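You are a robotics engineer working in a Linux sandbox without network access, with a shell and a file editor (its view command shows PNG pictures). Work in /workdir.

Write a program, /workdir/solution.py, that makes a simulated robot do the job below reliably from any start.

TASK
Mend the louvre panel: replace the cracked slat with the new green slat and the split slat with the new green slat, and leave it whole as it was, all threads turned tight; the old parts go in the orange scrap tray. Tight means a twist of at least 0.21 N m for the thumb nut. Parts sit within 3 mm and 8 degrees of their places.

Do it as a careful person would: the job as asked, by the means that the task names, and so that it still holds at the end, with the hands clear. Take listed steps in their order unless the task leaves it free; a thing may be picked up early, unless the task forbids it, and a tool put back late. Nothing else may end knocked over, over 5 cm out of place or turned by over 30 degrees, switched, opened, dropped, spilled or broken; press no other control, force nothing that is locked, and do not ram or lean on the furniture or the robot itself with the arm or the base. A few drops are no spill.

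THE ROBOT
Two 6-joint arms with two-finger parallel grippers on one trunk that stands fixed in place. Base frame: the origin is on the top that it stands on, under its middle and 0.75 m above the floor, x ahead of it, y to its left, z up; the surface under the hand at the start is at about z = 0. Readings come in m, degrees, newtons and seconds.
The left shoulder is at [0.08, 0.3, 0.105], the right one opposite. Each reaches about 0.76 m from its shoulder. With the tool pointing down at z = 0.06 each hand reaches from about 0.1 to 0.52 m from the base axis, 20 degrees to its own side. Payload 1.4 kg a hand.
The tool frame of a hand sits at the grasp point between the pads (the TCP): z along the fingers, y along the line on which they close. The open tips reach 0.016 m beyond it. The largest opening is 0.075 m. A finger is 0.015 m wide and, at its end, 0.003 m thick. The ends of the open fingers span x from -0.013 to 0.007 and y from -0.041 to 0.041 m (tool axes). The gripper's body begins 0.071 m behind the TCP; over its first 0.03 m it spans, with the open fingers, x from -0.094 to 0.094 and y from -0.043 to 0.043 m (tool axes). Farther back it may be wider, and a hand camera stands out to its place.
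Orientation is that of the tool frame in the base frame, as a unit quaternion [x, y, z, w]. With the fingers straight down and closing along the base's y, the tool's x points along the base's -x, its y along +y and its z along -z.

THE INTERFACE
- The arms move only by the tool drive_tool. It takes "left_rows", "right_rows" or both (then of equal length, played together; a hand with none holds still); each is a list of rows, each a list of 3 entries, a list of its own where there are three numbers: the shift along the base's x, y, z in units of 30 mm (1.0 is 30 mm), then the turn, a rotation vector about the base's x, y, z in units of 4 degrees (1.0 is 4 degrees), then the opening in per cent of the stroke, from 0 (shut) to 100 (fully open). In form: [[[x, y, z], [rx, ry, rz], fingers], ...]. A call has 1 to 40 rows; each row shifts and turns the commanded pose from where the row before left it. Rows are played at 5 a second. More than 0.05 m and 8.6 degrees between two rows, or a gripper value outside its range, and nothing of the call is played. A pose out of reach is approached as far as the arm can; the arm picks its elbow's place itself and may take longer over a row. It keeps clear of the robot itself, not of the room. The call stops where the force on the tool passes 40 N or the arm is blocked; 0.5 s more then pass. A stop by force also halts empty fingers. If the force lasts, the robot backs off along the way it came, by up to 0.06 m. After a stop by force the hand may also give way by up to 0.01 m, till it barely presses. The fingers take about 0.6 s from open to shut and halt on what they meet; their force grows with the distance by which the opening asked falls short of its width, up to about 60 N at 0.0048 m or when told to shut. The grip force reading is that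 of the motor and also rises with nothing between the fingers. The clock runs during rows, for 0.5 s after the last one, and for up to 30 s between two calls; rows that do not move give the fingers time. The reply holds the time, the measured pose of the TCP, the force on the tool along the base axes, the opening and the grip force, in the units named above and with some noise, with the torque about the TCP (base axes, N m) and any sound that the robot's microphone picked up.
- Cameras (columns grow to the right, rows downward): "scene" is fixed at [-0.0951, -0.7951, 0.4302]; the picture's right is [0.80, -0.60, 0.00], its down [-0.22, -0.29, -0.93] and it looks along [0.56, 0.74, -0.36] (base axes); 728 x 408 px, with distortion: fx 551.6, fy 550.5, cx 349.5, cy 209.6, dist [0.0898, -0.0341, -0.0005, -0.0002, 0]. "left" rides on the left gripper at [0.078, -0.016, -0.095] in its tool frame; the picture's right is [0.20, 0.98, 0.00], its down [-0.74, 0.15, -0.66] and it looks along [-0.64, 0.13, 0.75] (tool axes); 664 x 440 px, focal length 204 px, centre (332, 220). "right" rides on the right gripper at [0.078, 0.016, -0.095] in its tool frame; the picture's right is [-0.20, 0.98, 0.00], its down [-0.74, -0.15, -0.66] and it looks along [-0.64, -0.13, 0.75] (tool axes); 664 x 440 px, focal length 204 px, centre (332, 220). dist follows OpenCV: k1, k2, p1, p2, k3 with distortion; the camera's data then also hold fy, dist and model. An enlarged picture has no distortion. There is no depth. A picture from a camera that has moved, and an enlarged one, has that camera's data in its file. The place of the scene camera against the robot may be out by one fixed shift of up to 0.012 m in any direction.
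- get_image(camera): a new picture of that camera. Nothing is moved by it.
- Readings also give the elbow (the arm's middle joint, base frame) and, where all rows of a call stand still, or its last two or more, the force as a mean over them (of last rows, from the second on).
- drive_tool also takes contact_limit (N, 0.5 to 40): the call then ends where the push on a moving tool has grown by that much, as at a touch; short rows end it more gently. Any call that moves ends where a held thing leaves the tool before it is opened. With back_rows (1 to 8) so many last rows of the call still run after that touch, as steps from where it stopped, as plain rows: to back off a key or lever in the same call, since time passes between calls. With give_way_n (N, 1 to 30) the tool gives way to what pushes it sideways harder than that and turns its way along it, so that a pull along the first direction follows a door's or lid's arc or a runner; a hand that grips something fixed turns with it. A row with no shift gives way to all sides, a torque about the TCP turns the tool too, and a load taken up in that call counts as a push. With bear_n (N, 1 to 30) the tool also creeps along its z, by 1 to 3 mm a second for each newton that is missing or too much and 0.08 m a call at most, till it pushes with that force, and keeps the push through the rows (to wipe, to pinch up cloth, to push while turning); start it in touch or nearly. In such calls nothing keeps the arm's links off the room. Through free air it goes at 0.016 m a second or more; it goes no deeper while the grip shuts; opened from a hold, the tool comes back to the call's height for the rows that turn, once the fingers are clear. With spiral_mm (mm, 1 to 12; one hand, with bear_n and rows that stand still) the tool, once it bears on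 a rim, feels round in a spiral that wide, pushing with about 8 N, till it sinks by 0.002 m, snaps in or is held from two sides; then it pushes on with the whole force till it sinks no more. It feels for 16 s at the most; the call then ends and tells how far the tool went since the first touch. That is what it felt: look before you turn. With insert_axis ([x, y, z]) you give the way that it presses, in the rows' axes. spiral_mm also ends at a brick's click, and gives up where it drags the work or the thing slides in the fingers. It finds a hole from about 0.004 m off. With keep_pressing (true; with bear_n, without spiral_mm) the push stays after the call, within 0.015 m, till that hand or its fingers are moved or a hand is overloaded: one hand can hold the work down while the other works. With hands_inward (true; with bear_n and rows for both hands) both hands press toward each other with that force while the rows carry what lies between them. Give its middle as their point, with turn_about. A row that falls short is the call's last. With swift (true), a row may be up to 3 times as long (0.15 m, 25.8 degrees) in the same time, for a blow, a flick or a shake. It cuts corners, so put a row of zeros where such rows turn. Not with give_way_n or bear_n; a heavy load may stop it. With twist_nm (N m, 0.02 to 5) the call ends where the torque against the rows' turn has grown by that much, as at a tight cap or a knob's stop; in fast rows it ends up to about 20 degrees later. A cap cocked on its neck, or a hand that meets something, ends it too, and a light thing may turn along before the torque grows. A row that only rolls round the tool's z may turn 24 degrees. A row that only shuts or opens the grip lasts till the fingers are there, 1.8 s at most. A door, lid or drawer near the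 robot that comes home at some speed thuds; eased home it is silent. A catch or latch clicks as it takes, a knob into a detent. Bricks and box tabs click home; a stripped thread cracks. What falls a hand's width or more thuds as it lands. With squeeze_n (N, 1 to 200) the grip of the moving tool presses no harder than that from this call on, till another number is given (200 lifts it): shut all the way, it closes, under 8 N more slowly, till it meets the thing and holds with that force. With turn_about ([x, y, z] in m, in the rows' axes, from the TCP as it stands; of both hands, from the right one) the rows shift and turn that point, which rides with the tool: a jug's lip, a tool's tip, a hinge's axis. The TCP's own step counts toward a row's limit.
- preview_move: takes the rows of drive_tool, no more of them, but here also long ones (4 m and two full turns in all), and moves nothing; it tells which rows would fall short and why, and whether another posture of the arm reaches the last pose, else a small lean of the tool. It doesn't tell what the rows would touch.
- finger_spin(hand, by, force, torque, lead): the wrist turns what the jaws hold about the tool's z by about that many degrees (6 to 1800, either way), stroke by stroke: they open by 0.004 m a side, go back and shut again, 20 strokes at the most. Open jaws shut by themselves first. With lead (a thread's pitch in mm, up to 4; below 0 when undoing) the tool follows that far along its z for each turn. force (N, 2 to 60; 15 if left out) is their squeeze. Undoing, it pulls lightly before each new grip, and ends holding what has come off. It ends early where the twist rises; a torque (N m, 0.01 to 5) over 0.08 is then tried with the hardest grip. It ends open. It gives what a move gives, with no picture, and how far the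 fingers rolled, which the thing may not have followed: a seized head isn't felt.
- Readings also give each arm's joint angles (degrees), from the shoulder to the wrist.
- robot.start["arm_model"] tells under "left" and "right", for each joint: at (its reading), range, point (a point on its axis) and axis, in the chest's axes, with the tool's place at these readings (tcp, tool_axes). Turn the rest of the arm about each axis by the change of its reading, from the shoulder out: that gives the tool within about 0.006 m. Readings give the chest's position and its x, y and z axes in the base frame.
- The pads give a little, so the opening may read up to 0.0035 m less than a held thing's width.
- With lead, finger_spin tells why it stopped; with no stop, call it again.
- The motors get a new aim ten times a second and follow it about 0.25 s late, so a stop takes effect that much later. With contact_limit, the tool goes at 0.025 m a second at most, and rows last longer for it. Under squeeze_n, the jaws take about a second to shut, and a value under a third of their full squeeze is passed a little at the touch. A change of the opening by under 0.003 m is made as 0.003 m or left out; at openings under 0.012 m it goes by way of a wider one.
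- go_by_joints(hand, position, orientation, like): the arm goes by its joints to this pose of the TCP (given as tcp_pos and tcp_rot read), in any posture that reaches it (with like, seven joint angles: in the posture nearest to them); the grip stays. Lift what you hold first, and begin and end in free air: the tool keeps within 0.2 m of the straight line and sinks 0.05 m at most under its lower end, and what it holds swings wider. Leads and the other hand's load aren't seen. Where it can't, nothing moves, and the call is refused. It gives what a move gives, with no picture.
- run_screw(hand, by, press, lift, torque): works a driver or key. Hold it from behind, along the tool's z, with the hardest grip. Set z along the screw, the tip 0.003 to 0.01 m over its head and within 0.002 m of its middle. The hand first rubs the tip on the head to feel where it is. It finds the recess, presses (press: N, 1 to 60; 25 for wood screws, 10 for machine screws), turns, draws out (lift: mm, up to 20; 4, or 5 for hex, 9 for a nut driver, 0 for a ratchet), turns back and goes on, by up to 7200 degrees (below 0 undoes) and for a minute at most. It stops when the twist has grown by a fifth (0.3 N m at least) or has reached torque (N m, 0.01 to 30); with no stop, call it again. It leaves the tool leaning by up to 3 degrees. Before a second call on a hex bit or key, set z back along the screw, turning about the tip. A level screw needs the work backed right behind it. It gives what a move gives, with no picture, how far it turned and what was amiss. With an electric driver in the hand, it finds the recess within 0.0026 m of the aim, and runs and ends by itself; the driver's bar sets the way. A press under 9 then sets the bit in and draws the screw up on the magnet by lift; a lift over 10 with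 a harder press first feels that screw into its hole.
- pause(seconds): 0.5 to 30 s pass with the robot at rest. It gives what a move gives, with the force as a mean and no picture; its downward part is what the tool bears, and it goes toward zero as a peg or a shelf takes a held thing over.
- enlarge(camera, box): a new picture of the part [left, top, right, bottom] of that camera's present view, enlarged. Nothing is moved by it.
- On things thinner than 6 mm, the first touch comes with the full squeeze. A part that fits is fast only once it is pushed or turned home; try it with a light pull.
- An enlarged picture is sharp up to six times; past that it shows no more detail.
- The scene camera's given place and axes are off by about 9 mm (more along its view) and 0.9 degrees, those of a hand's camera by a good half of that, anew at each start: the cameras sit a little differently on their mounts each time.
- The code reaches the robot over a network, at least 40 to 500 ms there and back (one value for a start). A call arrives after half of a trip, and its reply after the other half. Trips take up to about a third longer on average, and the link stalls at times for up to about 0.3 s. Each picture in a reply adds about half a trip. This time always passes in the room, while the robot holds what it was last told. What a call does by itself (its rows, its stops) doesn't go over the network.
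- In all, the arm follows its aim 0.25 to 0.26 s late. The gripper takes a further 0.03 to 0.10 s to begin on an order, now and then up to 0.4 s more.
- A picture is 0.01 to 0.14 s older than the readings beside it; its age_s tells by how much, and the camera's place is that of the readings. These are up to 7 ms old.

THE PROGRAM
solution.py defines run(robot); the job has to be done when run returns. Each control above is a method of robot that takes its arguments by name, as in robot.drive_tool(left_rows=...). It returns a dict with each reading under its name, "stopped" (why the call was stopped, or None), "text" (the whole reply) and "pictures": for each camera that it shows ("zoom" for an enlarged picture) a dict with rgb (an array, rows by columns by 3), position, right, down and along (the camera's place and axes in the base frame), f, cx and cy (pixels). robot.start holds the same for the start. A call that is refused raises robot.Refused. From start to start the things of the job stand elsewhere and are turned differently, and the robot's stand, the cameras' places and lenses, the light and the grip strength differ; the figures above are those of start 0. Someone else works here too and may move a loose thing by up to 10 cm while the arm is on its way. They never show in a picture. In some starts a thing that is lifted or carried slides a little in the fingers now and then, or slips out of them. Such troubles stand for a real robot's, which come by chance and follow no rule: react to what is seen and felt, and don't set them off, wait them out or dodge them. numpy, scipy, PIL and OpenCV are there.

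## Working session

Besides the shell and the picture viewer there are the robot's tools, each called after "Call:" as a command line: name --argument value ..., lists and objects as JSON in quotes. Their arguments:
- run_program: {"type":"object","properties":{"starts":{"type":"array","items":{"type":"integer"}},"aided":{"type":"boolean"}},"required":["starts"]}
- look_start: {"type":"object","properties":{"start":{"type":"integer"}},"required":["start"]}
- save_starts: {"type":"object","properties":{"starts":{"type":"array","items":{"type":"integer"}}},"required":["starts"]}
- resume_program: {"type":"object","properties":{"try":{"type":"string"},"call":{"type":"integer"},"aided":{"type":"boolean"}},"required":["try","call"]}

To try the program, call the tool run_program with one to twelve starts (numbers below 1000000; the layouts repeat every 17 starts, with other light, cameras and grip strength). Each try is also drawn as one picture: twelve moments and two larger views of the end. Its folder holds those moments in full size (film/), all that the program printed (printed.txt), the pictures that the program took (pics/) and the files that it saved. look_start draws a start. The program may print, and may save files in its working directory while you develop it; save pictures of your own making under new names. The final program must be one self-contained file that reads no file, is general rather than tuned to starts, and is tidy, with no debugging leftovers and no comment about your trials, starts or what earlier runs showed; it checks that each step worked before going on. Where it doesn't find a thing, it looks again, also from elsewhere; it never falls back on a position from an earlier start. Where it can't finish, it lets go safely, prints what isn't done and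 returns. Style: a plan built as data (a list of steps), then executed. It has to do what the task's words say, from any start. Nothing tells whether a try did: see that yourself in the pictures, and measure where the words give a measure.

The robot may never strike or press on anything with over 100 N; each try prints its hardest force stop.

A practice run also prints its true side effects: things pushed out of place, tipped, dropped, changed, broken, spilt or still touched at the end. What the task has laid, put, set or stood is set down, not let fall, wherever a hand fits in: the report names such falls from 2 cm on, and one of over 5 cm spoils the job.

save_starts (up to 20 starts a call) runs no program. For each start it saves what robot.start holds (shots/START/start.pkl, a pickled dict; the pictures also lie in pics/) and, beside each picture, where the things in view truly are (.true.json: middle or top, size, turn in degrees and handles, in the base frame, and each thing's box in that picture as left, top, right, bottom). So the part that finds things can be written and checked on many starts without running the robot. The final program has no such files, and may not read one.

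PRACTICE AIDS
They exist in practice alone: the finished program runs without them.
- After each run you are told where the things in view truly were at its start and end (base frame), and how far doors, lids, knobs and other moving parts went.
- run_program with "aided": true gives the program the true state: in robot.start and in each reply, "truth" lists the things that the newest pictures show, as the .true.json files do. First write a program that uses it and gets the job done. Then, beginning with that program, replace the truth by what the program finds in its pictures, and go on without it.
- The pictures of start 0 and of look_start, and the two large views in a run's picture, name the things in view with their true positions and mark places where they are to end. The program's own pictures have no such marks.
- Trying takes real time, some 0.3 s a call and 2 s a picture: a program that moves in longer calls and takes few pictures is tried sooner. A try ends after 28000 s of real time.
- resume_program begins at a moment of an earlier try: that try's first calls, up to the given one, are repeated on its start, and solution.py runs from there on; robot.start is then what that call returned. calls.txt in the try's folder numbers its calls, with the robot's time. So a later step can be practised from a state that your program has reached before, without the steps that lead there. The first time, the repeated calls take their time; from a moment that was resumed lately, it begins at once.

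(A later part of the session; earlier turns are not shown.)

```bash
cd /workdir && cat src/a_geom.py src/b_parts.py src/d_arm.py
```

```text
import copy
from collections import namedtuple
from contextlib import suppress
from itertools import islice, product

import cv2
import numpy as np
from scipy.optimize import least_squares
from scipy.spatial import ConvexHull
from scipy.spatial.transform import Rotation

MM = 0.001


class Failed(Exception):
    """A step could not be done."""


# ---------------------------------------------------------------- rigid motions (4 x 4 matrices)

def from_twist(v):
    """The motion for a shift and a rotation vector, or a stack of motions for rows of them."""
    v = np.array(v, float)
    T = np.tile(np.eye(4), v.shape[:-1] + (1, 1))
    T[..., :3, :3] = Rotation.from_rotvec(v[..., 3:].copy()).as_matrix()
    T[..., :3, 3] = v[..., :3]
    return T


def to_twist(T):
    return np.r_[T[:3, 3], Rotation.from_matrix(T[:3, :3]).as_rotvec()]


def shift(x=0.0, y=0.0, z=0.0):
    return from_twist([x, y, z, 0, 0, 0])


def turn(x=0.0, y=0.0, z=0.0):
    """Rotation by a rotation vector in degrees."""
    return from_twist(np.r_[0, 0, 0, np.radians([x, y, z])])


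def inv(T):
    out = np.eye(4)
    out[:3, :3] = T[:3, :3].T
    out[:3, 3] = -T[:3, :3].T @ T[:3, 3]
    return out


def apply(T, points):
    return np.asarray(points, float) @ T[:3, :3].T + T[:3, 3]


def gap(A, B):
    """Shift and rotation vector, along the base axes, that lead from pose A to pose B."""
    return np.r_[B[:3, 3] - A[:3, 3], Rotation.from_matrix(B[:3, :3] @ A[:3, :3].T).as_rotvec()]


def distance(A, B, lever=0.12):
    """The larger of the shift between two poses and what their turn does at the end of a lever."""
    step = gap(A, B)
    return max(np.linalg.norm(step[:3]), lever * np.linalg.norm(step[3:]))


def heading(T):
    return np.degrees(np.arctan2(T[1, 0], T[0, 0]))


def tilt(T):
    return np.degrees(np.arccos(np.clip(T[2, 2], -1, 1)))


def flat(x, y, yaw=0.0, z=0.0):
    return shift(x, y, z) @ turn(z=yaw)


def level(T, z=0.0):
    return flat(T[0, 3], T[1, 3], heading(T), z)


def raised(T, height):
    return shift(z=height) @ T


def at_height(T, z):
    return raised(T, z - T[2, 3])


DOWN = turn(y=180)
UP = np.array([0.0, 0.0, 1.0])


def lean(tool):
    """How far a tool is from pointing straight down."""
    return 180 - tilt(tool)


# ---------------------------------------------------------------- convex solids

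PLAIN, GREEN, ORANGE, BRASS, LID, HOLE, HAND = range(7)
GREENNESS = np.array([-0.25, 0.45, -0.45, -0.25, -0.12, np.nan, np.nan])


class Solid:
    """A convex solid: corners, face planes, and edges as (corner, corner, face, face, smooth)."""

    def __init__(self, corners, normals, offsets, edges, colour):
        self.corners, self.normals, self.offsets = corners, normals, offsets
        self.edges, self.colour = edges, colour

    def moved(self, T):
        out = copy.copy(self)
        out.corners = apply(T, self.corners)
        out.normals = self.normals @ T[:3, :3].T
        out.offsets = self.offsets + out.normals @ T[:3, 3]
        return out


def moved(solids, T):
    return [s.moved(T) for s in solids]


def prism(outline, z, colour, smooth=False):
    """An anticlockwise outline drawn out between the heights z."""
    outline = np.array(outline, float)
    n = len(outline)
    corners = np.vstack([np.c_[outline, np.full(n, h)] for h in sorted(z)])
    along = np.roll(outline, -1, 0) - outline
    sides = np.c_[along[:, 1], -along[:, 0], np.zeros(n)] / np.linalg.norm(along, axis=1)[:, None]
    normals = np.vstack([sides, [0, 0, -1], [0, 0, 1]])
    offsets = (normals * corners[[*range(n), 0, n]]).sum(1)
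    edges = []
    for i in range(n):
        j = (i + 1) % n
        edges += [(i, j, i, n, False), (n + i, n + j, i, n + 1, False), (j, n + j, i, j, smooth)]
    return Solid(corners, normals, offsets, edges, colour)


def box(x, y, z, colour=GREEN):
    (x0, x1), (y0, y1) = sorted(x), sorted(y)
    return prism([(x0, y0), (x1, y0), (x1, y1), (x0, y1)], z, colour)


def cylinder(x, y, radius, z, colour=BRASS, sides=12):
    a = np.arange(sides) * 2 * np.pi / sides
    radius = radius * 2 / (1 + np.cos(np.pi / sides))
    return prism(np.c_[x + radius * np.cos(a), y + radius * np.sin(a)], z, colour, smooth=True)


def hull(points, colour=HAND):
    points = np.array(points, float)
    planes = np.unique(ConvexHull(points).equations.round(9), axis=0)
    return Solid(points, planes[:, :3], -planes[:, 3], [], colour)


def cast(solids, eye, rays):
    """For each ray: the depth of the first solid it meets, its index (or -1) and the normal there."""
    depth = np.full(len(rays), 9.0)
    index = np.full(len(rays), -1)
    normal = np.zeros((len(rays), 3))
    for k, solid in enumerate(solids):
        slope = rays @ solid.normals.T
        slope[np.abs(slope) < 1e-12] = 1e-12
        t = (solid.offsets - solid.normals @ eye) / slope
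        entries = np.where(slope < 0, t, -1)
        enter, leave = entries.max(1), np.where(slope > 0, t, 9).min(1)
        hit = (0 < enter) & (enter < leave) & (enter < depth)
        depth[hit], index[hit], normal[hit] = enter[hit], k, solid.normals[entries[hit].argmax(1)]
    return depth, index, normal


def depth_in(points, solids):
    """How deep the deepest of some points lies in one of the solids; below zero, about how far they keep clear."""
    return max([-1] + [(s.offsets - points @ s.normals.T).min(1).max(initial=-1) for s in solids])


def overlap(points, solids):
    """How deep the deepest of some points lies in the table or in one of the solids."""
    low = points[points[:, 2] < max([0] + [s.corners[:, 2].max() for s in solids])]
    return max(-points[:, 2].min(), depth_in(low, solids))


def edge_points(solids, spacing):
    """Points along the edges of solids, each with its direction, its two faces' normals and its edge's smoothness."""
    found = []
    for solid in solids:
        for a, b, f, g, smooth in solid.edges:
            start, along = solid.corners[a], solid.corners[b] - solid.corners[a]
            n = max(1, round(np.linalg.norm(along) / spacing))
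            found += [(start + (i + 0.5) / n * along, along / n, solid.normals[f], solid.normals[g], smooth) for i in range(n)]
    return [np.array(column) for column in zip(*found)]


# ---------------------------------------------------------------- the parts
# Frame axes: x along the slats, y along the strips, z up from the table, origin between the studs.

STUD_X, STUD_TOP = 0.090, 0.049
RAIL_TOP, STRIP_TOP = 0.027, 0.037
DOWEL_Y = 0.130
SLAT_Y = [0.04 * (i - 2.5) for i in range(6)]
SLAT_Z, SLAT_LEAN = 0.021, 40.0
TRAY_FLOOR, REST_Z = 0.004, 0.030


def both(a):
    return -a, a


def frame_solids():
    notches = [-0.15] + [y + side for y in SLAT_Y for side in both(0.0078)] + [0.15]
    solids = []
    for s in both(1):
        solids += [box((s * 0.0872, s * 0.105), both(0.15), (0, RAIL_TOP)),
                   box((s * 0.075, s * 0.0873), both(0.15), (0, 0.015)),
                   box(both(0.0748), (s * 0.124, s * 0.15), (0, 0.0366)),
                   cylinder(s * STUD_X, 0, 0.003, (RAIL_TOP, STUD_TOP - MM))]
        solids += [box((s * 0.075, s * 0.0873), tooth, (0.014, RAIL_TOP)) for tooth in zip(notches[::2], notches[1::2])]
        solids += [cylinder(s * STUD_X, y, 0.0028, (RAIL_TOP, 0.0342)) for y in both(DOWEL_Y)]
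    return solids


def bar(half_x, half_y, corner, z):
    """A green bar along z with its long edges taken off by the steps in corner."""
    half = [(half_x - dx, half_y - dy) for dx, dy in corner]
    half += [(-x, y) for x, y in half[::-1]]
    return prism(np.r_[half, np.negative(half)], z, GREEN, smooth=True)


def slat_solids():
    plate = bar(0.022, 0.003, [(0, 0.0018), (0.0005, 0.0005), (0.0018, 0)], both(0.073))
    tenons = [bar(0.006, 0.006, [(0, 0.0011), (0.0011, 0)], (s * 0.071, s * 0.0861)) for s in both(1)]
    return moved([plate], turn(x=SLAT_LEAN) @ turn(y=90)) + moved(tenons, turn(y=90))


def strip_solids():
    holes = [cylinder(x, 0, 0.0037, (0.009, 0.01001), HOLE) for x in (-DOWEL_Y, 0, DOWEL_Y)]
    return [box(both(0.148), both(0.0145), (0, 0.01))] + holes


def nut_solids():
    return [cylinder(0, 0, 0.014, (0.0056, 0.0134), sides=24), cylinder(0, 0, 0.0133, (0.013, 0.014), LID, sides=24),
            cylinder(0, 0, 0.0074, (0, 0.0057), sides=16), cylinder(0, 0, 0.0034, (0.013, 0.01401), HOLE)]


def plain_nut_solids():
    return [cylinder(0, 0, 0.014, (0.0056, 0.014)), cylinder(0, 0, 0.0074, (0, 0.0057), sides=8)]


def tray_solids():
    walls = [box((s * 0.112, s * 0.115), both(0.075), (0, 0.03), ORANGE) for s in both(1)]
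    walls += [box(both(0.115), (s * 0.072, s * 0.075), (0, 0.03), ORANGE) for s in both(1)]
    return walls + [box(both(0.114), both(0.074), (0, TRAY_FLOOR), ORANGE)]


def rest_solids():
    bars = [box((s * 0.077, s * 0.087), both(0.049), (0, 0.024), PLAIN) for s in both(1)]
    return bars + [box(both(0.1), both(0.065), (0, 0.006), PLAIN)]


def hand_solids(opening):
    """Slightly oversized fingers and palm in the tool frame."""
    sections = [((-0.011, 0.0085), 0.0035, 0.0168), ((-0.085, 0.010), 0.0235, -0.060), ((-0.085, 0.010), 0.0235, -0.08)]
    fingers = [hull([(x, s * (opening / 2 + y), z) for xs, thick, z in sections for x in xs for y in (-0.0008, thick)])
               for s in both(1)]
    return fingers + [hull([(x, y, z) for x in (-0.094, 0.011) for y in both(0.045) for z in (-0.065, -0.2)])]


def hand_points(opening):
    """Points all over the fingers, the gripper's body and the camera, in the tool frame."""
    bulk = [box(both(0.094), both(0.043), (-0.071, -0.11)), box((0.06, 0.1), both(0.04), (-0.08, -0.125))]
    u = np.array([0, 0.03, 0.08, 0.15, 0.3, 0.5])[:, None, None, None]
    return np.vstack([(u * s.corners + (1 - u) * s.corners[:, None]).reshape(-1, 3) for s in hand_solids(opening)[:2] + bulk])


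def corners(solids):
    return np.vstack([solid.corners for solid in solids])
# ---------------------------------------------------------------- an arm

JOINTS = [0, 1, 3, 4, 5, 6]
STROKE = 0.075
STILL = np.zeros(6)
CLEAR = 0.095
STIFFNESS = 2500
HOMES = {"right": flat(0.25, -0.40, 0, 0.16) @ DOWN, "left": flat(0.24, 0.42, 0, 0.16) @ DOWN}
TIP_MARK = (0.0060, 0.0016, 0.0145)


class Arm:
    """One arm. Poses given to it and by it are true ones: its calibration corrects the readings."""

    def __init__(self, robot, side):
        self.robot, self.side = robot, side
        start = robot.start
        model, chest = start["arm_model"][side], np.array(start["chest position"])
        self.model_joints = np.radians(model["at"])[JOINTS]
        self.limits = np.radians(model["range"])[JOINTS]
        self.pivots = np.array(model["point"])[JOINTS] + chest
        self.axes = np.array(model["axis"])[JOINTS]
        self.model_tool = shift(*(np.array(model["tcp"]) + chest))
        self.model_tool[:3, :3] = Rotation.from_matrix(np.transpose(model["tool_axes"])).as_matrix()
        self.note(start)
        self.given_mount = self.mount = inv(self.read) @ camera_pose(start["pictures"][side])
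        self.errors, self.base = np.zeros(12), np.eye(4)
        self.fingers = 100.0
        self.partner = self.held = self.in_hand = self.grip = self.lost = None

    def note(self, reply):
        side = self.side
        self.read = shift(*reply[side + "_tcp_pos"])
        self.read[:3, :3] = Rotation.from_quat(reply[side + "_tcp_rot"]).as_matrix()
        self.joints = np.radians(reply[side + "_joint angles"])[JOINTS]
        self.opening = reply[side + "_opening"]
        self.force, self.torque = np.array(reply[side + "_ft_force"]), np.array(reply[side + "_torque"])
        return reply

    # kinematics

    def forward(self, joints):
        """The tool's pose and the Jacobian at these joint angles."""
        T, pivots, axes = np.eye(4), [], []
        turns = Rotation.from_rotvec(self.axes * (joints - self.model_joints)[:, None]).as_matrix()
        for pivot, axis, R in zip(self.pivots, self.axes, turns):
            pivots.append(apply(T, pivot))
            axes.append(T[:3, :3] @ axis)
            T = T @ np.r_[np.c_[R, pivot - R @ pivot], [[0, 0, 0, 1]]]
        T = T @ self.model_tool
        return T, np.c_[np.cross(axes, T[:3, 3] - pivots), axes].T

    def solve(self, goal):
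        """Joint angles that come nearest to a pose, position first, and the pose that they give."""
        joints, scale = self.joints.copy(), np.repeat([1, 0.05], 3)
        low, high = self.limits.T + np.radians([[1], [-1]])
        T, J = self.forward(joints)
        joints[-1] = (joints[-1] + gap(T, goal)[3:] @ J[3:, -1] + np.pi) % (2 * np.pi) - np.pi
        joints = np.clip(joints, low, high)
        for _ in range(60):
            T, J = self.forward(joints)
            miss, J = gap(T, goal) * scale, J * scale[:, None]
            pull = J.T @ miss
            J = J * ~((joints <= low) & (pull < 0) | (joints >= high) & (pull > 0))
            step = np.linalg.solve(J.T @ J + 1e-5 * np.eye(6), J.T @ miss)
            if np.abs(step).max() < 2e-4:
                break
            joints = np.clip(joints + step * min(1, 0.3 / np.abs(step).max()), low, high)
        return joints, T

    def correction(self, joints):
        """The motion from the read pose to the true one: each joint has an offset and a slope."""
        true_joints = joints + self.errors[:6] + self.errors[6:] * (joints - self.model_joints)
        return self.base @ self.forward(true_joints)[0] @ inv(self.forward(joints)[0])

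    def true_pose(self, read, joints):
        return self.correction(joints) @ read

    def read_pose(self, true):
        """What the readings will be at a true pose."""
        read = true
        for _ in range(2):
            read = inv(self.correction(self.solve(read)[0])) @ true
        return read

    def aim(self, true):
        """The readings to aim at for a true pose, or for the nearest one in reach."""
        read = self.read_pose(true)
        nearest = self.solve(read)[1]
        return read if distance(read, nearest) < 0.5 * MM else nearest

    @property
    def tool(self):
        return self.true_pose(self.read, self.joints)

    def reaches(self, goal):
        read = self.read_pose(goal)
        return distance(read, self.solve(read)[1]) < 2 * MM

    def has_room(self, goal, opening, obstacles, slack):
        """Whether the hand can get to a pose along its fingers."""
        path = [goal, goal @ shift(z=-0.01), goal @ shift(z=-0.03)]
        points = np.vstack([apply(pose, hand_points(opening)) for pose in path])
        stands = [cylinder(*self.pivots[0, :2], 0.07, (0, 0.2)), cylinder(0, 0, 0.075, (0, 0.6))]
        clear = max(overlap(points, obstacles), depth_in(points, stands)) < slack
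        return clear and self.reaches(path[0]) and self.reaches(path[-1])

    # motion

    def row(self, step=STILL, fingers=None):
        fingers = self.fingers if fingers is None else fingers
        return [list(step[:3] / 0.03), list(np.degrees(step[3:]) / 4), fingers]

    def drive(self, rows, **options):
        reply = self.note(self.robot.drive_tool(**{self.side + "_rows": rows}, **options))
        if self.held and abs(self.opening - self.grip.width) > 3 * MM:
            self.lost, self.held = self.held, None
            raise Failed(f"a {self.lost[0]} slipped out of the fingers")
        return reply

    def head_for(self, read_goal, pace, gain=1.0, **options):
        step = gap(self.read, read_goal) * gain
        n = max(np.linalg.norm(step[:3]) / pace, np.linalg.norm(step[3:]) / np.radians(8), 1)
        n = min(int(np.ceil(n)), 39)
        return self.drive([self.row(step / n)] * n + [self.row()], **options)

    def move(self, goal, within=5 * MM, pace=0.025):
        """Go straight to a pose through free air and settle there."""
        read_goal = self.aim(goal)
        for attempt in range(3 if within > MM else 5):
            reply = self.head_for(read_goal, pace, 1.0 if attempt < 2 else 0.6)
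            push = np.linalg.norm(self.force)
            if push > 15:
                self.drive([self.row(np.r_[self.force / STIFFNESS + self.force / push * 5 * MM, 0, 0, 0])])
            if push > 15 or reply["stopped"]:
                raise Failed(f"the {self.side} arm met something on its way")
            if distance(self.read, read_goal) < within:
                break

    def travel(self, goal, within=5 * MM):
        """Go up, across and down to a pose, with the other arm out of the way unless that holds something."""
        if goal is not HOMES[self.side] and not self.partner.held:
            self.partner.go_home()
        height = max(CLEAR, min(self.tool[2, 3], goal[2, 3]))
        if distance(at_height(self.tool, 0), at_height(goal, 0)) > 0.012:
            if self.tool[2, 3] < height - 0.01:
                self.move(at_height(self.tool, height), within=0.02)
            if goal[2, 3] < height - 0.01:
                self.move(at_height(goal, height), within=0.02)
        self.move(goal, within)

    def go_home(self):
        if distance(self.tool, HOMES[self.side]) > 0.04:
            self.travel(HOMES[self.side], within=0.02)

    def pull(self, way, limit=9.0):
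        """Shift the tool by a vector; tell whether something holds it back."""
        return bool(self.head_for(self.aim(shift(*way) @ self.tool), 4 * MM, contact_limit=limit)["stopped"])

    def creep(self, goal, way, step=2.5 * MM, steer=True):
        """Go in short steps along a direction up to a pose; stop and tell where something resists."""
        for _ in range(40):
            left = (goal - self.tool)[:3, 3] @ way
            if left < 0.5 * MM:
                break
            if steer:
                ahead = shift(*(-way * max(left - step, 0))) @ goal
            else:
                ahead = shift(*(way * min(left, step))) @ self.tool
            self.head_for(self.aim(ahead), 4 * MM)
            if -self.force @ way > 3 or np.linalg.norm(self.torque) > 0.13:
                return True
        return False

    def ease(self, way):
        """Take back most of the push after a touch."""
        self.drive([self.row(np.r_[way * min(self.force @ way + 1, 0) / STIFFNESS, 0, 0, 0])])

    def bear_down(self, push):
        """Shut the fingers and press down on what they hold; return the row that takes the push back."""
        down, count = np.r_[-4 * MM * UP, 0, 0, 0], 0
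        self.drive([self.row(fingers=0)])
        while count < 5 and (count < 2 or self.force[2] < push):
            self.drive([self.row(down, 0), self.row(fingers=0)])
            print("DEV bear", self.force, self.torque, self.read[2, 3])
            count += 1
        return self.row(-count * down, 0)

    def wiggle(self, radius, yaw):
        """Feel round in widening circles, rocking about the upright."""
        a = np.linspace(0, 4 * np.pi, 21)
        reach = np.sin(np.pi * np.linspace(0, 1, 21) ** 1.5) ** 0.7
        path = np.c_[radius * np.cos(a), radius * np.sin(a), np.zeros((21, 3)), np.radians(yaw) * np.sin(1.5 * a)] * reach[:, None]
        self.drive([self.row(step) for step in np.diff(path, axis=0)] + [self.row()])

    def set_fingers(self, opening, **options):
        self.fingers = float(np.clip(100 * opening / STROKE, 0, 100))
        self.drive([self.row()] * 2, **options)

    def rows_through(self, poses, fingers):
        reads = [self.read_pose(pose) for pose in poses]
        return [self.row(gap(a, b), fingers) for a, b in zip(reads, reads[1:])]

    # seeing

    def look(self):
        view = View(self.robot.get_image(camera=self.side)["pictures"][self.side], self)
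        self.read, self.plain_view = view.read, view
        return view

    def zoom(self, points, margin=12):
        """An enlarged picture of these points in the room."""
        plain = self.plain_view
        pixels = plain.pixels(apply(inv(self.tool @ self.mount), points))
        low, high = pixels.min(0) - margin, pixels.max(0) + margin
        half = plain.size / 2 * np.clip(((high - low) / plain.size).max(), 1 / 6, 1)
        middle = np.clip((low + high) / 2, half, plain.size - half)
        window = [int(round(v)) for v in (*(middle - half), *(middle + half))]
        return View(self.robot.enlarge(camera=self.side, box=window)["pictures"]["zoom"], self)

    def tip_marks(self, opening):
        x, y, z = TIP_MARK
        return np.array([(x, s * (opening / 2 + y), z) for s in both(1)])

    def find_tips(self, view):
        """Pixels of the two fingertips against the bare table."""
        marks = apply(inv(self.mount), self.tip_marks(view.opening))
        image = view.image
        warmth = image[..., 0] - image[..., 2]
        tips = []
        for pixel, scale in zip(view.pixels(marks), view.f / marks[:, 2]):
            half = int(0.014 * scale)
            u, v = np.maximum(pixel.astype(int) - half, 0)
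            window = warmth[v:v + 2 * half, u:u + 2 * half]
            table, finger = np.median(window[:4]), np.percentile(window, 2)
            dark = window < (table + finger) / 2
            labels = cv2.connectedComponents(np.uint8(dark))[1]
            rim = labels[-1][labels[-1] > 0]
            if table - finger < 25 or not len(rim):
                return None
            rows, columns = np.nonzero(labels == np.bincount(rim).argmax())
            top = rows < rows.min() + 1.4 * MM * scale
            tips.append((u + columns[top].mean() + 0.5, v + rows[top].mean() + 0.5))
        return np.array(tips)

    def calibrate_mount(self):
        """Find where the camera sits on the hand from the fingertips at two openings."""
        self.look()
        sightings = []
        for opening in (0.03, STROKE):
            self.set_fingers(opening)
            view = self.zoom(apply(self.tool, self.tip_marks(STROKE)), margin=30)
            tips = self.find_tips(view)
            if tips is None:
                return False
            sightings.append((view, tips))

        def mount(x):
            return shift(*x[:3]) @ self.given_mount @ from_twist(np.r_[0, 0, 0, x[3:]])

        def misses(x):
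            seen = [view.pixels(apply(inv(mount(x)), self.tip_marks(view.opening))) - tips for view, tips in sightings]
            return np.r_[np.ravel(seen), x[:3] / 0.006, x[3:] / np.radians(0.3)]

        result = least_squares(misses, np.zeros(6), x_scale=0.01)
        if np.abs(result.fun[:8]).max() > 2.0:
            return False
        self.mount = mount(result.x)
        return True

    def calibrate_joints(self, sightings):
        """Find the joint errors from [(view, pose of one still, level thing in that view's camera)]."""
        first = sightings[0][0].camera @ sightings[0][1]
        spread = np.radians(np.repeat([2.5, 0.5], 6))

        def misses(x):
            self.errors = x[3:]
            thing = flat(x[0], x[1], np.degrees(x[2]))
            out = [gap(view.tool, thing @ inv(seen) @ inv(self.mount)) for view, seen in sightings]
            return np.r_[np.ravel(out / np.repeat([0.8 * MM, np.radians(0.2)], 3)), x[3:] / spread]

        start = np.r_[first[:2, 3], np.radians(heading(first)), self.errors]
        result = least_squares(misses, start, x_scale=0.01, loss="soft_l1", f_scale=1.5)
        misfit = np.sqrt(np.mean(misses(result.x) ** 2))
        return flat(*result.x[:2], np.degrees(result.x[2])), misfit

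    def anchor(self):
        """Shift the calibration along the table, so that the hand started where it was read; return that shift."""
        self.base = shift(*(self.model_tool - self.true_pose(self.model_tool, self.model_joints))[:2, 3])
        return self.base
```

```bash
cd /workdir && sed -n 1,420p src/f_job.py
```

```text
# ---------------------------------------------------------------- grips

# A way to hold a part: the tool's pose in the part's axes, the opening before the grip, and the width held.
Grip = namedtuple("Grip", "tool gap width")
MOST_LEAN = 38


def nut_grip(pitch=0, aside=0.0, height=0.0082):
    return Grip(BODIES["nut"].axes @ turn(x=pitch) @ flat(0, aside, 90, height) @ DOWN, 0.038, 0.0268)


def strip_grip(x=-0.012, on_edge=False):
    tool = turn(x=90) @ shift(x, 0, 0.018) if on_edge else shift(x, 0, 0.0138)
    return Grip(BODIES["strip"].axes @ tool @ DOWN, *((0.022, 0.009) if on_edge else (0.038, 0.028)))


def edge_grip(x=-0.015, height=0.0197):
    """A slat by its faces, over its upper edge."""
    return Grip(turn(x=SLAT_LEAN) @ shift(x, 0, height) @ DOWN, 0.016, 0.005)


def side_grip(x=0.0, height=0.0095, opening=0.06):
    """A slat across its width."""
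    return Grip(BODIES["slat"].axes @ shift(x, 0, height) @ DOWN, opening, 0.042)


# The grips with which parts go into the frame, and those for parts that lie anyhow; the better ones first.
GRIPS = {"nut": nut_grip(), "strip": strip_grip(), "slat": edge_grip()}
SIDE_GRIPS = [side_grip(x, height, opening) for height in (0.0095, 0.013) for opening in (0.06, 0.052) for x in (0, -0.03, 0.03)]
PASSING_GRIPS = [side_grip(0.048, height, opening) for height in (0.0095, 0.013) for opening in (0.06, 0.052)]
ANY_GRIPS = {
    "nut": [nut_grip(s * pitch, aside, height) for pitch in (0, 20, 52, 62, 75, 90, 142, 150, 160, 180) for s in both(1)
            for height, aside in ((0.0105, 0), (0.0115, 0.004), (0.0115, -0.004), (0.0138, 0.004), (0.0138, -0.007))],
    "strip": [strip_grip(x, on_edge) for x in (-0.012, 0.02, -0.04, 0.05, -0.07, 0.085, -0.1, 0.12)
              for on_edge in (False, True)],
    "slat": SIDE_GRIPS + [edge_grip(x, height) for height in (0.0197, 0.028) for x in (-0.015, 0.02, -0.045)],
}
PAD_PLANE = np.array([1, 0, 1, 0, 1, 0])

# How a part goes into its seat: its poses on the way down; the height at which it rests and the slack on that; below
# what height over it the hand feels round a catch, with what radii (mm) and yaws (degrees); and how far aside it is
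# aimed in further attempts (mm). A slat goes between the rails one end after the other.
Way = namedtuple("Way", "path rests_at slack feel_below feel aside")
SLAT_PATH = [shift(x * MM, 0, z * MM) @ turn(y=-tip) for x, z, tip in ((1.5, 32, 4), (1.5, 26.5, 4), (-1.5, 20, 4), (-1.5, 17, 0))]
WAYS = {
    "nut": Way([shift(z=0.014)], 6 * MM, 2.5 * MM, 0.02, [(2.5, 0), (4, 0)], (0.7, 0.9)),
    "strip": Way([shift(z=0.024)], 0, 2.5 * MM, 0.03, [(1.5, 2), (2, 3), (2.5, 4), (3, 4)], (0.7, 0.5)),
    "slat": Way(SLAT_PATH, 0, 6 * MM, 0.018, [(1.5, 0.5), (2.5, 1), (3.5, 1.5), (3.5, 2)], (1, 0.5)),
}
ASIDES = [(0, 0), (-1, 0), (0, 1), (0, -1), (1, 0), (-1, -1), (-1, 1), (1, -1), (1, 1)]


# ---------------------------------------------------------------- the job

LEFT_REACH, MIDDLE, PUSH = -0.04, (0.28, -0.1), 0.04
OVERVIEW = flat(-0.05, 0.03, 0, 0.14) @ DOWN
TURNING_HEIGHT, NUT_CLEARANCE = 0.0225, 0.008
PITCH, THREAD, HALF_TURNS = MM, 6 * MM, 13
LOOSEN, TIGHTEN = (-45, 135), (135, -45)
HOLD_DOWN, TIGHT = 7.0, 0.37


class Job:
    """The steps of the plan. Each can be begun again after take_stock, and goes on from what it finds."""

    def __init__(self, robot):
        self.right, self.left = Arm(robot, "right"), Arm(robot, "left")
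        self.right.partner, self.left.partner = self.left, self.right
        self.room = Room(self.right, self.left)
        self.damaged, self.missed = [], []
        self.spots = {}
        self.half_turns_on = dict.fromkeys((NEAR, FAR), HALF_TURNS)

    @property
    def frame(self):
        return self.room.pose[FRAME]

    def hover(self, place, within=3 * MM):
        """Take the right hand to a pose that is given in the frame's axes, and see the frame from there."""
        arm, room = self.right, self.room
        for _ in range(4):
            before = self.frame
            arm.travel(level(before) @ place, within)
            if room.sight(FRAME, [arm.look()]):
                return
            self.spots.clear()
            try:
                room.find(arm, FRAME, before[:2, 3], LOOKS["frame"])
            finally:
                room.pose.setdefault(FRAME, before)
        raise Failed("the frame does not stay in sight")

    # getting ready

    def first_sight(self, arm, stance, around):
        """Find the frame with an arm whose wrist may be off by some degrees; return the view, if it is there."""
        arm.errors, arm.base = np.zeros(12), np.eye(4)
        arm.travel(stance, within=0.02)
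        view, found = arm.look(), []
        for wrist in ((0, 0), (4, 0), (-4, 0), (0, 4), (0, -4), (4, 4), (4, -4), (-4, 4), (-4, -4)):
            arm.errors[3:5] = np.radians(wrist)
            found += [(share, inv(view.camera) @ pose)
                      for share, pose in self.room.candidates(view, FRAME, LOOKS["frame"], around, 0.2, count=1)]
        arm.errors = np.zeros(12)
        share, seen = max(found, key=lambda entry: entry[0], default=(0, None))
        return (view, seen) if share > LIKELY else None

    def calibrate_mount(self, arm, places):
        for place in places:
            arm.travel(place @ shift(z=0.07) @ DOWN, within=0.02)
            if arm.calibrate_mount():
                return
        raise Failed(f"the {arm.side} fingertips are not to be seen")

    def calibrate_joints(self, arm, first, viewpoints):
        """Look at the frame from several sides; return its pose as this arm sees it, if the views agree."""
        sightings = [first]
        frame, misfit = arm.calibrate_joints(sightings)
        for x, y, z, yaw, roll in viewpoints:
            arm.travel(frame @ flat(x, y, yaw, z) @ turn(x=roll) @ DOWN, within=0.02)
            view = arm.look()
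            pose, share = fit([view], self.room.solids(FRAME), frame, (10, 10, 10, 3, 3, 3), reaches=(10, 5, 3, 1.5))
            if share > LIKELY:
                sightings.append((view, inv(view.camera) @ pose))
                frame, misfit = arm.calibrate_joints(sightings)
        print("DEV", len(sightings), misfit, np.degrees(arm.errors).round(2), fmt6(gap(arm.given_mount, arm.mount)))
        return frame if len(sightings) > len(viewpoints) / 2 + 1 and misfit < 2 else None

    def calibrate_right(self):
        arm = self.right
        viewpoints = [(-0.09, -0.02, 0.11, -20, 0), (-0.08, 0, 0.11, 90, 0), (0.07, 0, 0.10, 80, 0), (0.07, 0, 0.10, 0, 0),
                      (0, 0.10, 0.12, 0, 35), (0, -0.06, 0.12, 0, 35), (-0.04, 0.08, 0.14, 0, 0)]
        bare_places = [flat(-0.02, 0.175, 90), flat(-0.04, -0.225), flat(-0.02, -0.26, 90), flat(-0.04, 0.23)]
        for x, y in ((0.26, -0.17), (0.22, -0.24), (0.29, -0.10), (0.26, -0.33), (0.26, 0.0)):
            first = self.first_sight(arm, flat(x, y, 0, LOOKOUT) @ DOWN, (x + 0.08, y))
            if first:
                frame = arm.calibrate_joints([first])[0]
                self.calibrate_mount(arm, [frame @ place for place in bare_places])
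                frame = self.calibrate_joints(arm, first, viewpoints)
                if frame is not None:
                    self.room.pose[FRAME] = arm.anchor() @ frame
                    return
        raise Failed("the right arm does not get a clear sight of the frame")

    def calibrate_left(self):
        """The left arm is also made to agree with the right one on where the frame is."""
        arm, frame = self.left, level(self.frame)
        self.calibrate_mount(arm, [flat(x, y) for x, y in ((0.27, 0.36), (0.16, 0.06), (0.38, 0.02), (0.2, 0.45))])
        viewpoints = [(-0.1, 0.15, 0.11, -30, 0), (-0.04, 0.05, 0.13, 0, -30), (-0.12, 0.2, 0.12, -55, 0),
                      (-0.02, 0.2, 0.12, 0, -35), (-0.1, 0.15, 0.12, 30, 0)]
        for x, y in ((-0.1, 0.14), (-0.06, 0.1), (-0.12, 0.18)):
            first = self.first_sight(arm, frame @ flat(x, y, -10, 0.17) @ DOWN, frame[:2, 3])
            seen = self.calibrate_joints(arm, first, viewpoints) if first else None
            if seen is not None:
                if distance(seen, frame) > 0.03:
                    self.hover(OVERVIEW, within=0.01)
                arm.base = level(self.frame) @ inv(seen)
                return
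        raise Failed("the left arm does not get a clear sight of the frame")

    def find_damage(self):
        """A damaged slat's upper face is cracked and pale: much of it is far less green than the louvres are on the whole."""
        x, z = np.mgrid[-0.06:0.06:0.002, -0.012:0.0141:0.001]
        face = apply(turn(x=SLAT_LEAN), np.dstack([x, np.full_like(x, 0.0032), z]))
        for y in (0.09, 0.03, 0.14):
            self.hover(flat(-0.05, y, 0, 0.14) @ DOWN, within=0.01)
            greens = []
            for i in range(len(SLAT_Y)):
                colours, seen = self.right.plain_view.colours(apply(self.frame @ SEATS["slat", i], face), self.room.scenery())
                greens.append(greenness(colours[seen]))
            sound = np.median(np.concatenate(greens))
            cracked = [np.mean(green < sound / 3) if len(green) > 50 else 0.0 for green in greens]
            order = np.argsort(cracked)[::-1]
            print("DEV", np.round(cracked, 3))
            if cracked[order[1]] > 0.05 + 3 * cracked[order[2]]:
                self.damaged = [("slat", int(i)) for i in sorted(order[:2], reverse=True)]
                return
        raise Failed("the two damaged slats cannot be told from the others")

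    def find_supplies(self):
        self.room.find_tray()
        self.room.find_rest((0.3, 0.2))

    # taking hold

    def choose_grip(self, arm, part, grips):
        """The first grip that suits a loose part as it lies, and the index of the part's same pose that it is meant for."""
        pose = settled(part[0], self.room.pose[part])
        poses = same_poses(part[0], raised(pose, max(0, -apply(pose, corners(SOLIDS[part[0]]))[:, 2].min())))
        obstacles = self.room.scenery(part)
        for slack in (MM, 4 * MM):
            for grip in grips:
                for index, pose in enumerate(poses):
                    tool = pose @ grip.tool
                    misses = sum(distance(tool, other) < 4 * MM for other in self.missed)
                    if lean(tool) < 56 and misses < 2 and arm.has_room(tool, grip.gap, obstacles, slack):
                        return grip, index
        return None

    def close_on(self, arm, part, pose, grip):
        """Shut the fingers on a part at a pose; the pads centre and square it."""
        off = to_twist(inv(arm.tool) @ pose @ grip.tool)
        arm.set_fingers(0)
        print("DEV gripped", fmt6(off), arm.opening)
        if abs(arm.opening - grip.width) > 3 * MM:
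            self.missed.append(pose @ grip.tool)
            raise Failed(f"the fingers did not get hold of a {part[0]}")
        arm.held, arm.grip, arm.in_hand = part, grip, from_twist(off * PAD_PLANE) @ inv(grip.tool)
        self.missed.clear()
        self.room.last_found = None
        self.room.pose.pop(part, None)
        self.room.seated.discard(part)

    def reach_in(self, arm, goal):
        """Go the last way to a grip along the fingers."""
        arm.move(goal @ shift(z=-0.025), within=2 * MM)
        if arm.creep(goal, goal[:3, 2], step=5 * MM):
            arm.ease(goal[:3, 2])

    def lift(self, arm, height):
        if arm.pull(height * UP):
            raise Failed(f"a {arm.held[0]} is stuck")

    def pick_up(self, arm, part, grips):
        """Pick a loose part up by sight; the hand stays empty if it is not there or is hemmed in.

        One view tells how far off a level nut or strip is; anything else is also seen from beside the grip.
        """
        room, kind = self.room, part[0]
        choice = self.choose_grip(arm, part, grips)
        if not choice:
            return self.look_for(part)
        grip, index = choice

        def pose():
            return same_poses(kind, settled(kind, room.pose[part]))[index]

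        def view():
            plain = arm.look()
            return arm.zoom(apply(room.pose[part], corners(SOLIDS[kind])), margin=16) if kind == "nut" else plain

        arm.set_fingers(grip.gap)
        tool = pose() @ grip.tool
        if kind == "slat" or tilt(pose()) > BODIES[kind].flat:
            beside = max((tool @ shift(0, y, -0.062) for y in both(0.04)), key=lambda T: T[2, 3] + 0.01 * arm.reaches(T))
            arm.travel(beside, within=0.008)
            views = [view()]
            arm.move(tool @ shift(z=-0.05), within=3 * MM)
        else:
            views = []
            arm.travel(tool @ shift(z=-0.05), within=3 * MM)
        if not room.sight(part, views + [view()], FAINT if part == room.last_found else LIKELY):
            return self.look_for(part)
        if distance(tool, pose() @ grip.tool) > 0.008 and not self.choose_grip(arm, part, [grip]):
            return
        arm.move(pose() @ grip.tool @ shift(z=-0.03), within=2 * MM)
        room.sight(part, views + [view()], LIKELY)
        goal = pose() @ grip.tool
        on_table = goal[2, 3] < 0.025
        if on_table and grip.width == SIDE_GRIPS[0].width:
            self.reach_in(arm, raised(goal, 0.003))
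            arm.creep(raised(goal, -0.006), -UP, step=1.5 * MM)
            arm.ease(-UP)
        else:
            self.reach_in(arm, goal)
        if (inv(arm.tool) @ goal)[2, 3] > 4 * MM:
            self.missed.append(goal)
            arm.pull(-0.04 * arm.tool[:3, 2])
            return self.push_clear(part) if on_table else None
        self.close_on(arm, part, pose(), grip)
        if arm.partner.held:
            self.let_go(arm.partner, 0.05)
            arm.partner.go_home()
        self.lift(arm, 0.02 if kind == "nut" else 0.04)

    def look_for(self, part):
        room = self.room
        if self.left.held:
            raise Failed("a slat is not to be seen in the left hand")
        on_rest = part in NEW_SLATS and distance(room.pose[part], room.pose[REST] @ SLOTS[NEW_SLATS.index(part)]) < 0.02
        if on_rest and not room.sight(REST, [room.survey(self.left, *room.pose[REST][:2, 3])]):
            return room.find_rest(room.pose[REST][:2, 3])
        room.astray[part] = room.pose.pop(part)
        room.locate(part)

    def take_out(self, part):
        """Take a strip or a slat out of the frame."""
        arm, grip = self.right, GRIPS[part[0]]
        place = SEATS[part] @ grip.tool
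        arm.set_fingers(grip.gap)
        self.hover(place @ shift(z=-0.05))
        arm.move(self.frame @ place @ shift(z=-0.028), within=2 * MM)
        self.room.sight(FRAME, [arm.look()])
        self.reach_in(arm, self.frame @ place)
        self.close_on(arm, part, self.frame @ SEATS[part], grip)
        self.lift(arm, 0.04)

    def fetch(self, part):
        """Get a part into the right hand with the grip that it goes into the frame with."""
        arm, kind = self.right, part[0]
        for _ in range(9):
            if part in self.room.seated:
                self.unscrew(part) if kind == "nut" else self.take_out(part)
            elif self.choose_grip(arm, part, [GRIPS[kind]]):
                self.pick_up(arm, part, [GRIPS[kind]])
            elif kind == "slat":
                self.hold_out(part)
            else:
                self.shift_fallen(part)
            if arm.held:
                return
        raise Failed(f"a {kind} cannot be got hold of")

    def hold_out(self, slat):
        """A slat that lies flat is held out by the left hand, leaning as it does in the frame."""
        arm, meeting = self.left, self.spot_for(slat) @ shift(z=0.075)
        if not arm.held:
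            self.fetch_left(slat, PASSING_GRIPS)
        arm.travel(meeting @ inv(arm.in_hand))
        self.room.pose[slat] = arm.tool @ arm.in_hand

    def fetch_left(self, slat, grips):
        """Get a slat into the left hand; the right one lays it down for that where needed."""
        for _ in range(6):
            if slat in self.room.seated:
                self.take_out(slat)
                self.put_away(self.right)
            elif self.room.pose[slat][1, 3] > LEFT_REACH and self.choose_grip(self.left, slat, grips):
                self.pick_up(self.left, slat, grips)
            else:
                self.shift_fallen(slat)
            if self.left.held:
                return
        raise Failed("the left hand cannot get hold of a slat")

    def shift_fallen(self, part):
        """Pick a part up as it lies, and lay it down better."""
        kind, grips = part[0], ANY_GRIPS[part[0]]
        if self.choose_grip(self.right, part, grips):
            turning = kind == "nut" and tilt(self.room.pose[part]) > 60
            arm, spot = self.right, self.turning_spot(part) if turning else self.spot_for(part)
        elif kind != "strip" and self.choose_grip(self.left, part, grips):
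            arm, spot = self.left, self.spot_for(NEW_SLATS[0])
        else:
            return self.push_clear(part)
        self.pick_up(arm, part, grips)
        if arm.held:
            self.lay_down(arm, spot @ LOOKS[kind].pose)
            self.look_for(part)

    def pushes(self, part):
        """Poses of the shut fingers behind a part, each with the way to push it; those that free it best come first."""
        pose, obstacles = self.room.pose[part], self.room.scenery(part)
        points = apply(pose, edge_points(SOLIDS[part[0]], 0.004)[0])

        def cramped(axes):
            nearness = sum(max(depth_in(points + way * axes[:3, 1], obstacles), -0.02) for way in (0.01, PUSH))
            return nearness + 0.1 * np.linalg.norm(apply(axes, (0, PUSH, 0))[:2] - MIDDLE)

        ground = level(pose, max(points[:, 2].min(), 0))
        for axes in sorted((ground @ turn(z=yaw) for yaw in range(0, 360, 45)), key=cramped)[:5]:
            across, along, _ = apply(inv(axes), points).T
            for x in sorted(np.linspace(across.min(), across.max(), 41), key=abs):
                behind = along[np.abs(across - x) < 0.011].min() - 0.006
                yield axes @ shift(x, behind, 0.003) @ turn(x=-18) @ flat(0, 0, 180 * (axes[0, 0] < 0), 0.016) @ DOWN, axes[:3, 1]

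    def push_clear(self, part):
        """Where the fingers cannot get round a part, push it into the open with their tips."""
        room, obstacles = self.room, self.room.scenery(part)
        for (tool, way), arm in product(self.pushes(part), (self.right, self.left)):
            if arm.has_room(tool, 0, obstacles, 0):
                arm.set_fingers(0)
                arm.travel(tool @ shift(z=-0.05))
                self.reach_in(arm, tool)
                print("DEV push", way, fmt(tool @ DOWN), fmt6(gap(tool, arm.tool)))
                arm.pull(PUSH * way)
                arm.pull(-0.006 * way)
                arm.pull(-0.06 * arm.tool[:3, 2])
                arm.set_fingers(STROKE)
                room.pose[part] = shift(*(PUSH / 2 * way)) @ room.pose[part]
                return self.look_for(part)
        room.astray[part] = room.pose.pop(part)
        raise Failed(f"a {part[0]} lies where the fingers cannot get at it")

    def inspect_hold(self, arm, over_frame=False):
        """See in close pictures how the held part lies in the fingers; over the frame, only a small change is believed."""
        kind, plain = arm.held[0], arm.look()
        in_hand = from_twist(to_twist(arm.in_hand @ arm.grip.tool) * PAD_PLANE) @ inv(arm.grip.tool)
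        window = [(-0.105, 0, 0), (-0.02, 0, 0)] if kind == "slat" else corners(SOLIDS["nut"][:1])
        views = [arm.zoom(apply(arm.tool @ in_hand, window))] + [plain] * (kind != "nut")
        tool, solids, others = views[0].tool, moved(SOLIDS[kind], in_hand), self.room.scenery(arm.held)
        pose, share = fit(views, solids, tool, (3, 0.3, 5, 0.1, 0.3 if kind == "nut" else 1.5, 0.3), others)
        if share < SURE and (kind == "nut" or not over_frame):
            sought = seek(views, solids, LOOKS[kind].tell, [tool], (7, 0.3, 5, 0.1, 5, 0.3), others)
            pose, share = max((pose, share), (sought[0], sought[1] - 0.1), key=lambda found: found[1])
        print("DEV in hand", fmt(arm.in_hand @ arm.grip.tool), "->", fmt(inv(tool) @ pose @ in_hand @ arm.grip.tool), "%.2f" % share)
        if share > (SURE if over_frame and kind != "nut" else LIKELY):
            arm.in_hand = inv(tool) @ pose @ in_hand

    # letting go

    def let_go(self, arm, back):
        """Open the fingers and draw them back along their length."""
        arm.held = None
        arm.set_fingers(min(arm.grip.gap, arm.grip.width + 0.011))
        arm.pull(-back * arm.tool[:3, 2])

    def lay_down(self, arm, pose):
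        """Lower the held part until it touches, as near to a pose as the hand can lean, and let it tip the rest."""
        part, axes = arm.held, BODIES[arm.held[0]].axes
        points = corners(SOLIDS[part[0]])
        rolled = [pose @ axes @ turn(x=roll) @ inv(axes) for roll in sorted(range(-180, 180, 2), key=abs)]
        held = min(rolled, key=lambda T: max(lean(T @ inv(arm.in_hand)), MOST_LEAN + 3 * (part[0] == "slat")))
        foot = points[apply(held, points)[:, 2].argmin()]
        if held is not rolled[0]:
            held = shift(*(apply(pose, foot) - apply(held, foot))) @ held
            held = raised(held, apply(pose, points)[:, 2].min() - apply(held, foot)[2])
        goal = held @ inv(arm.in_hand)
```

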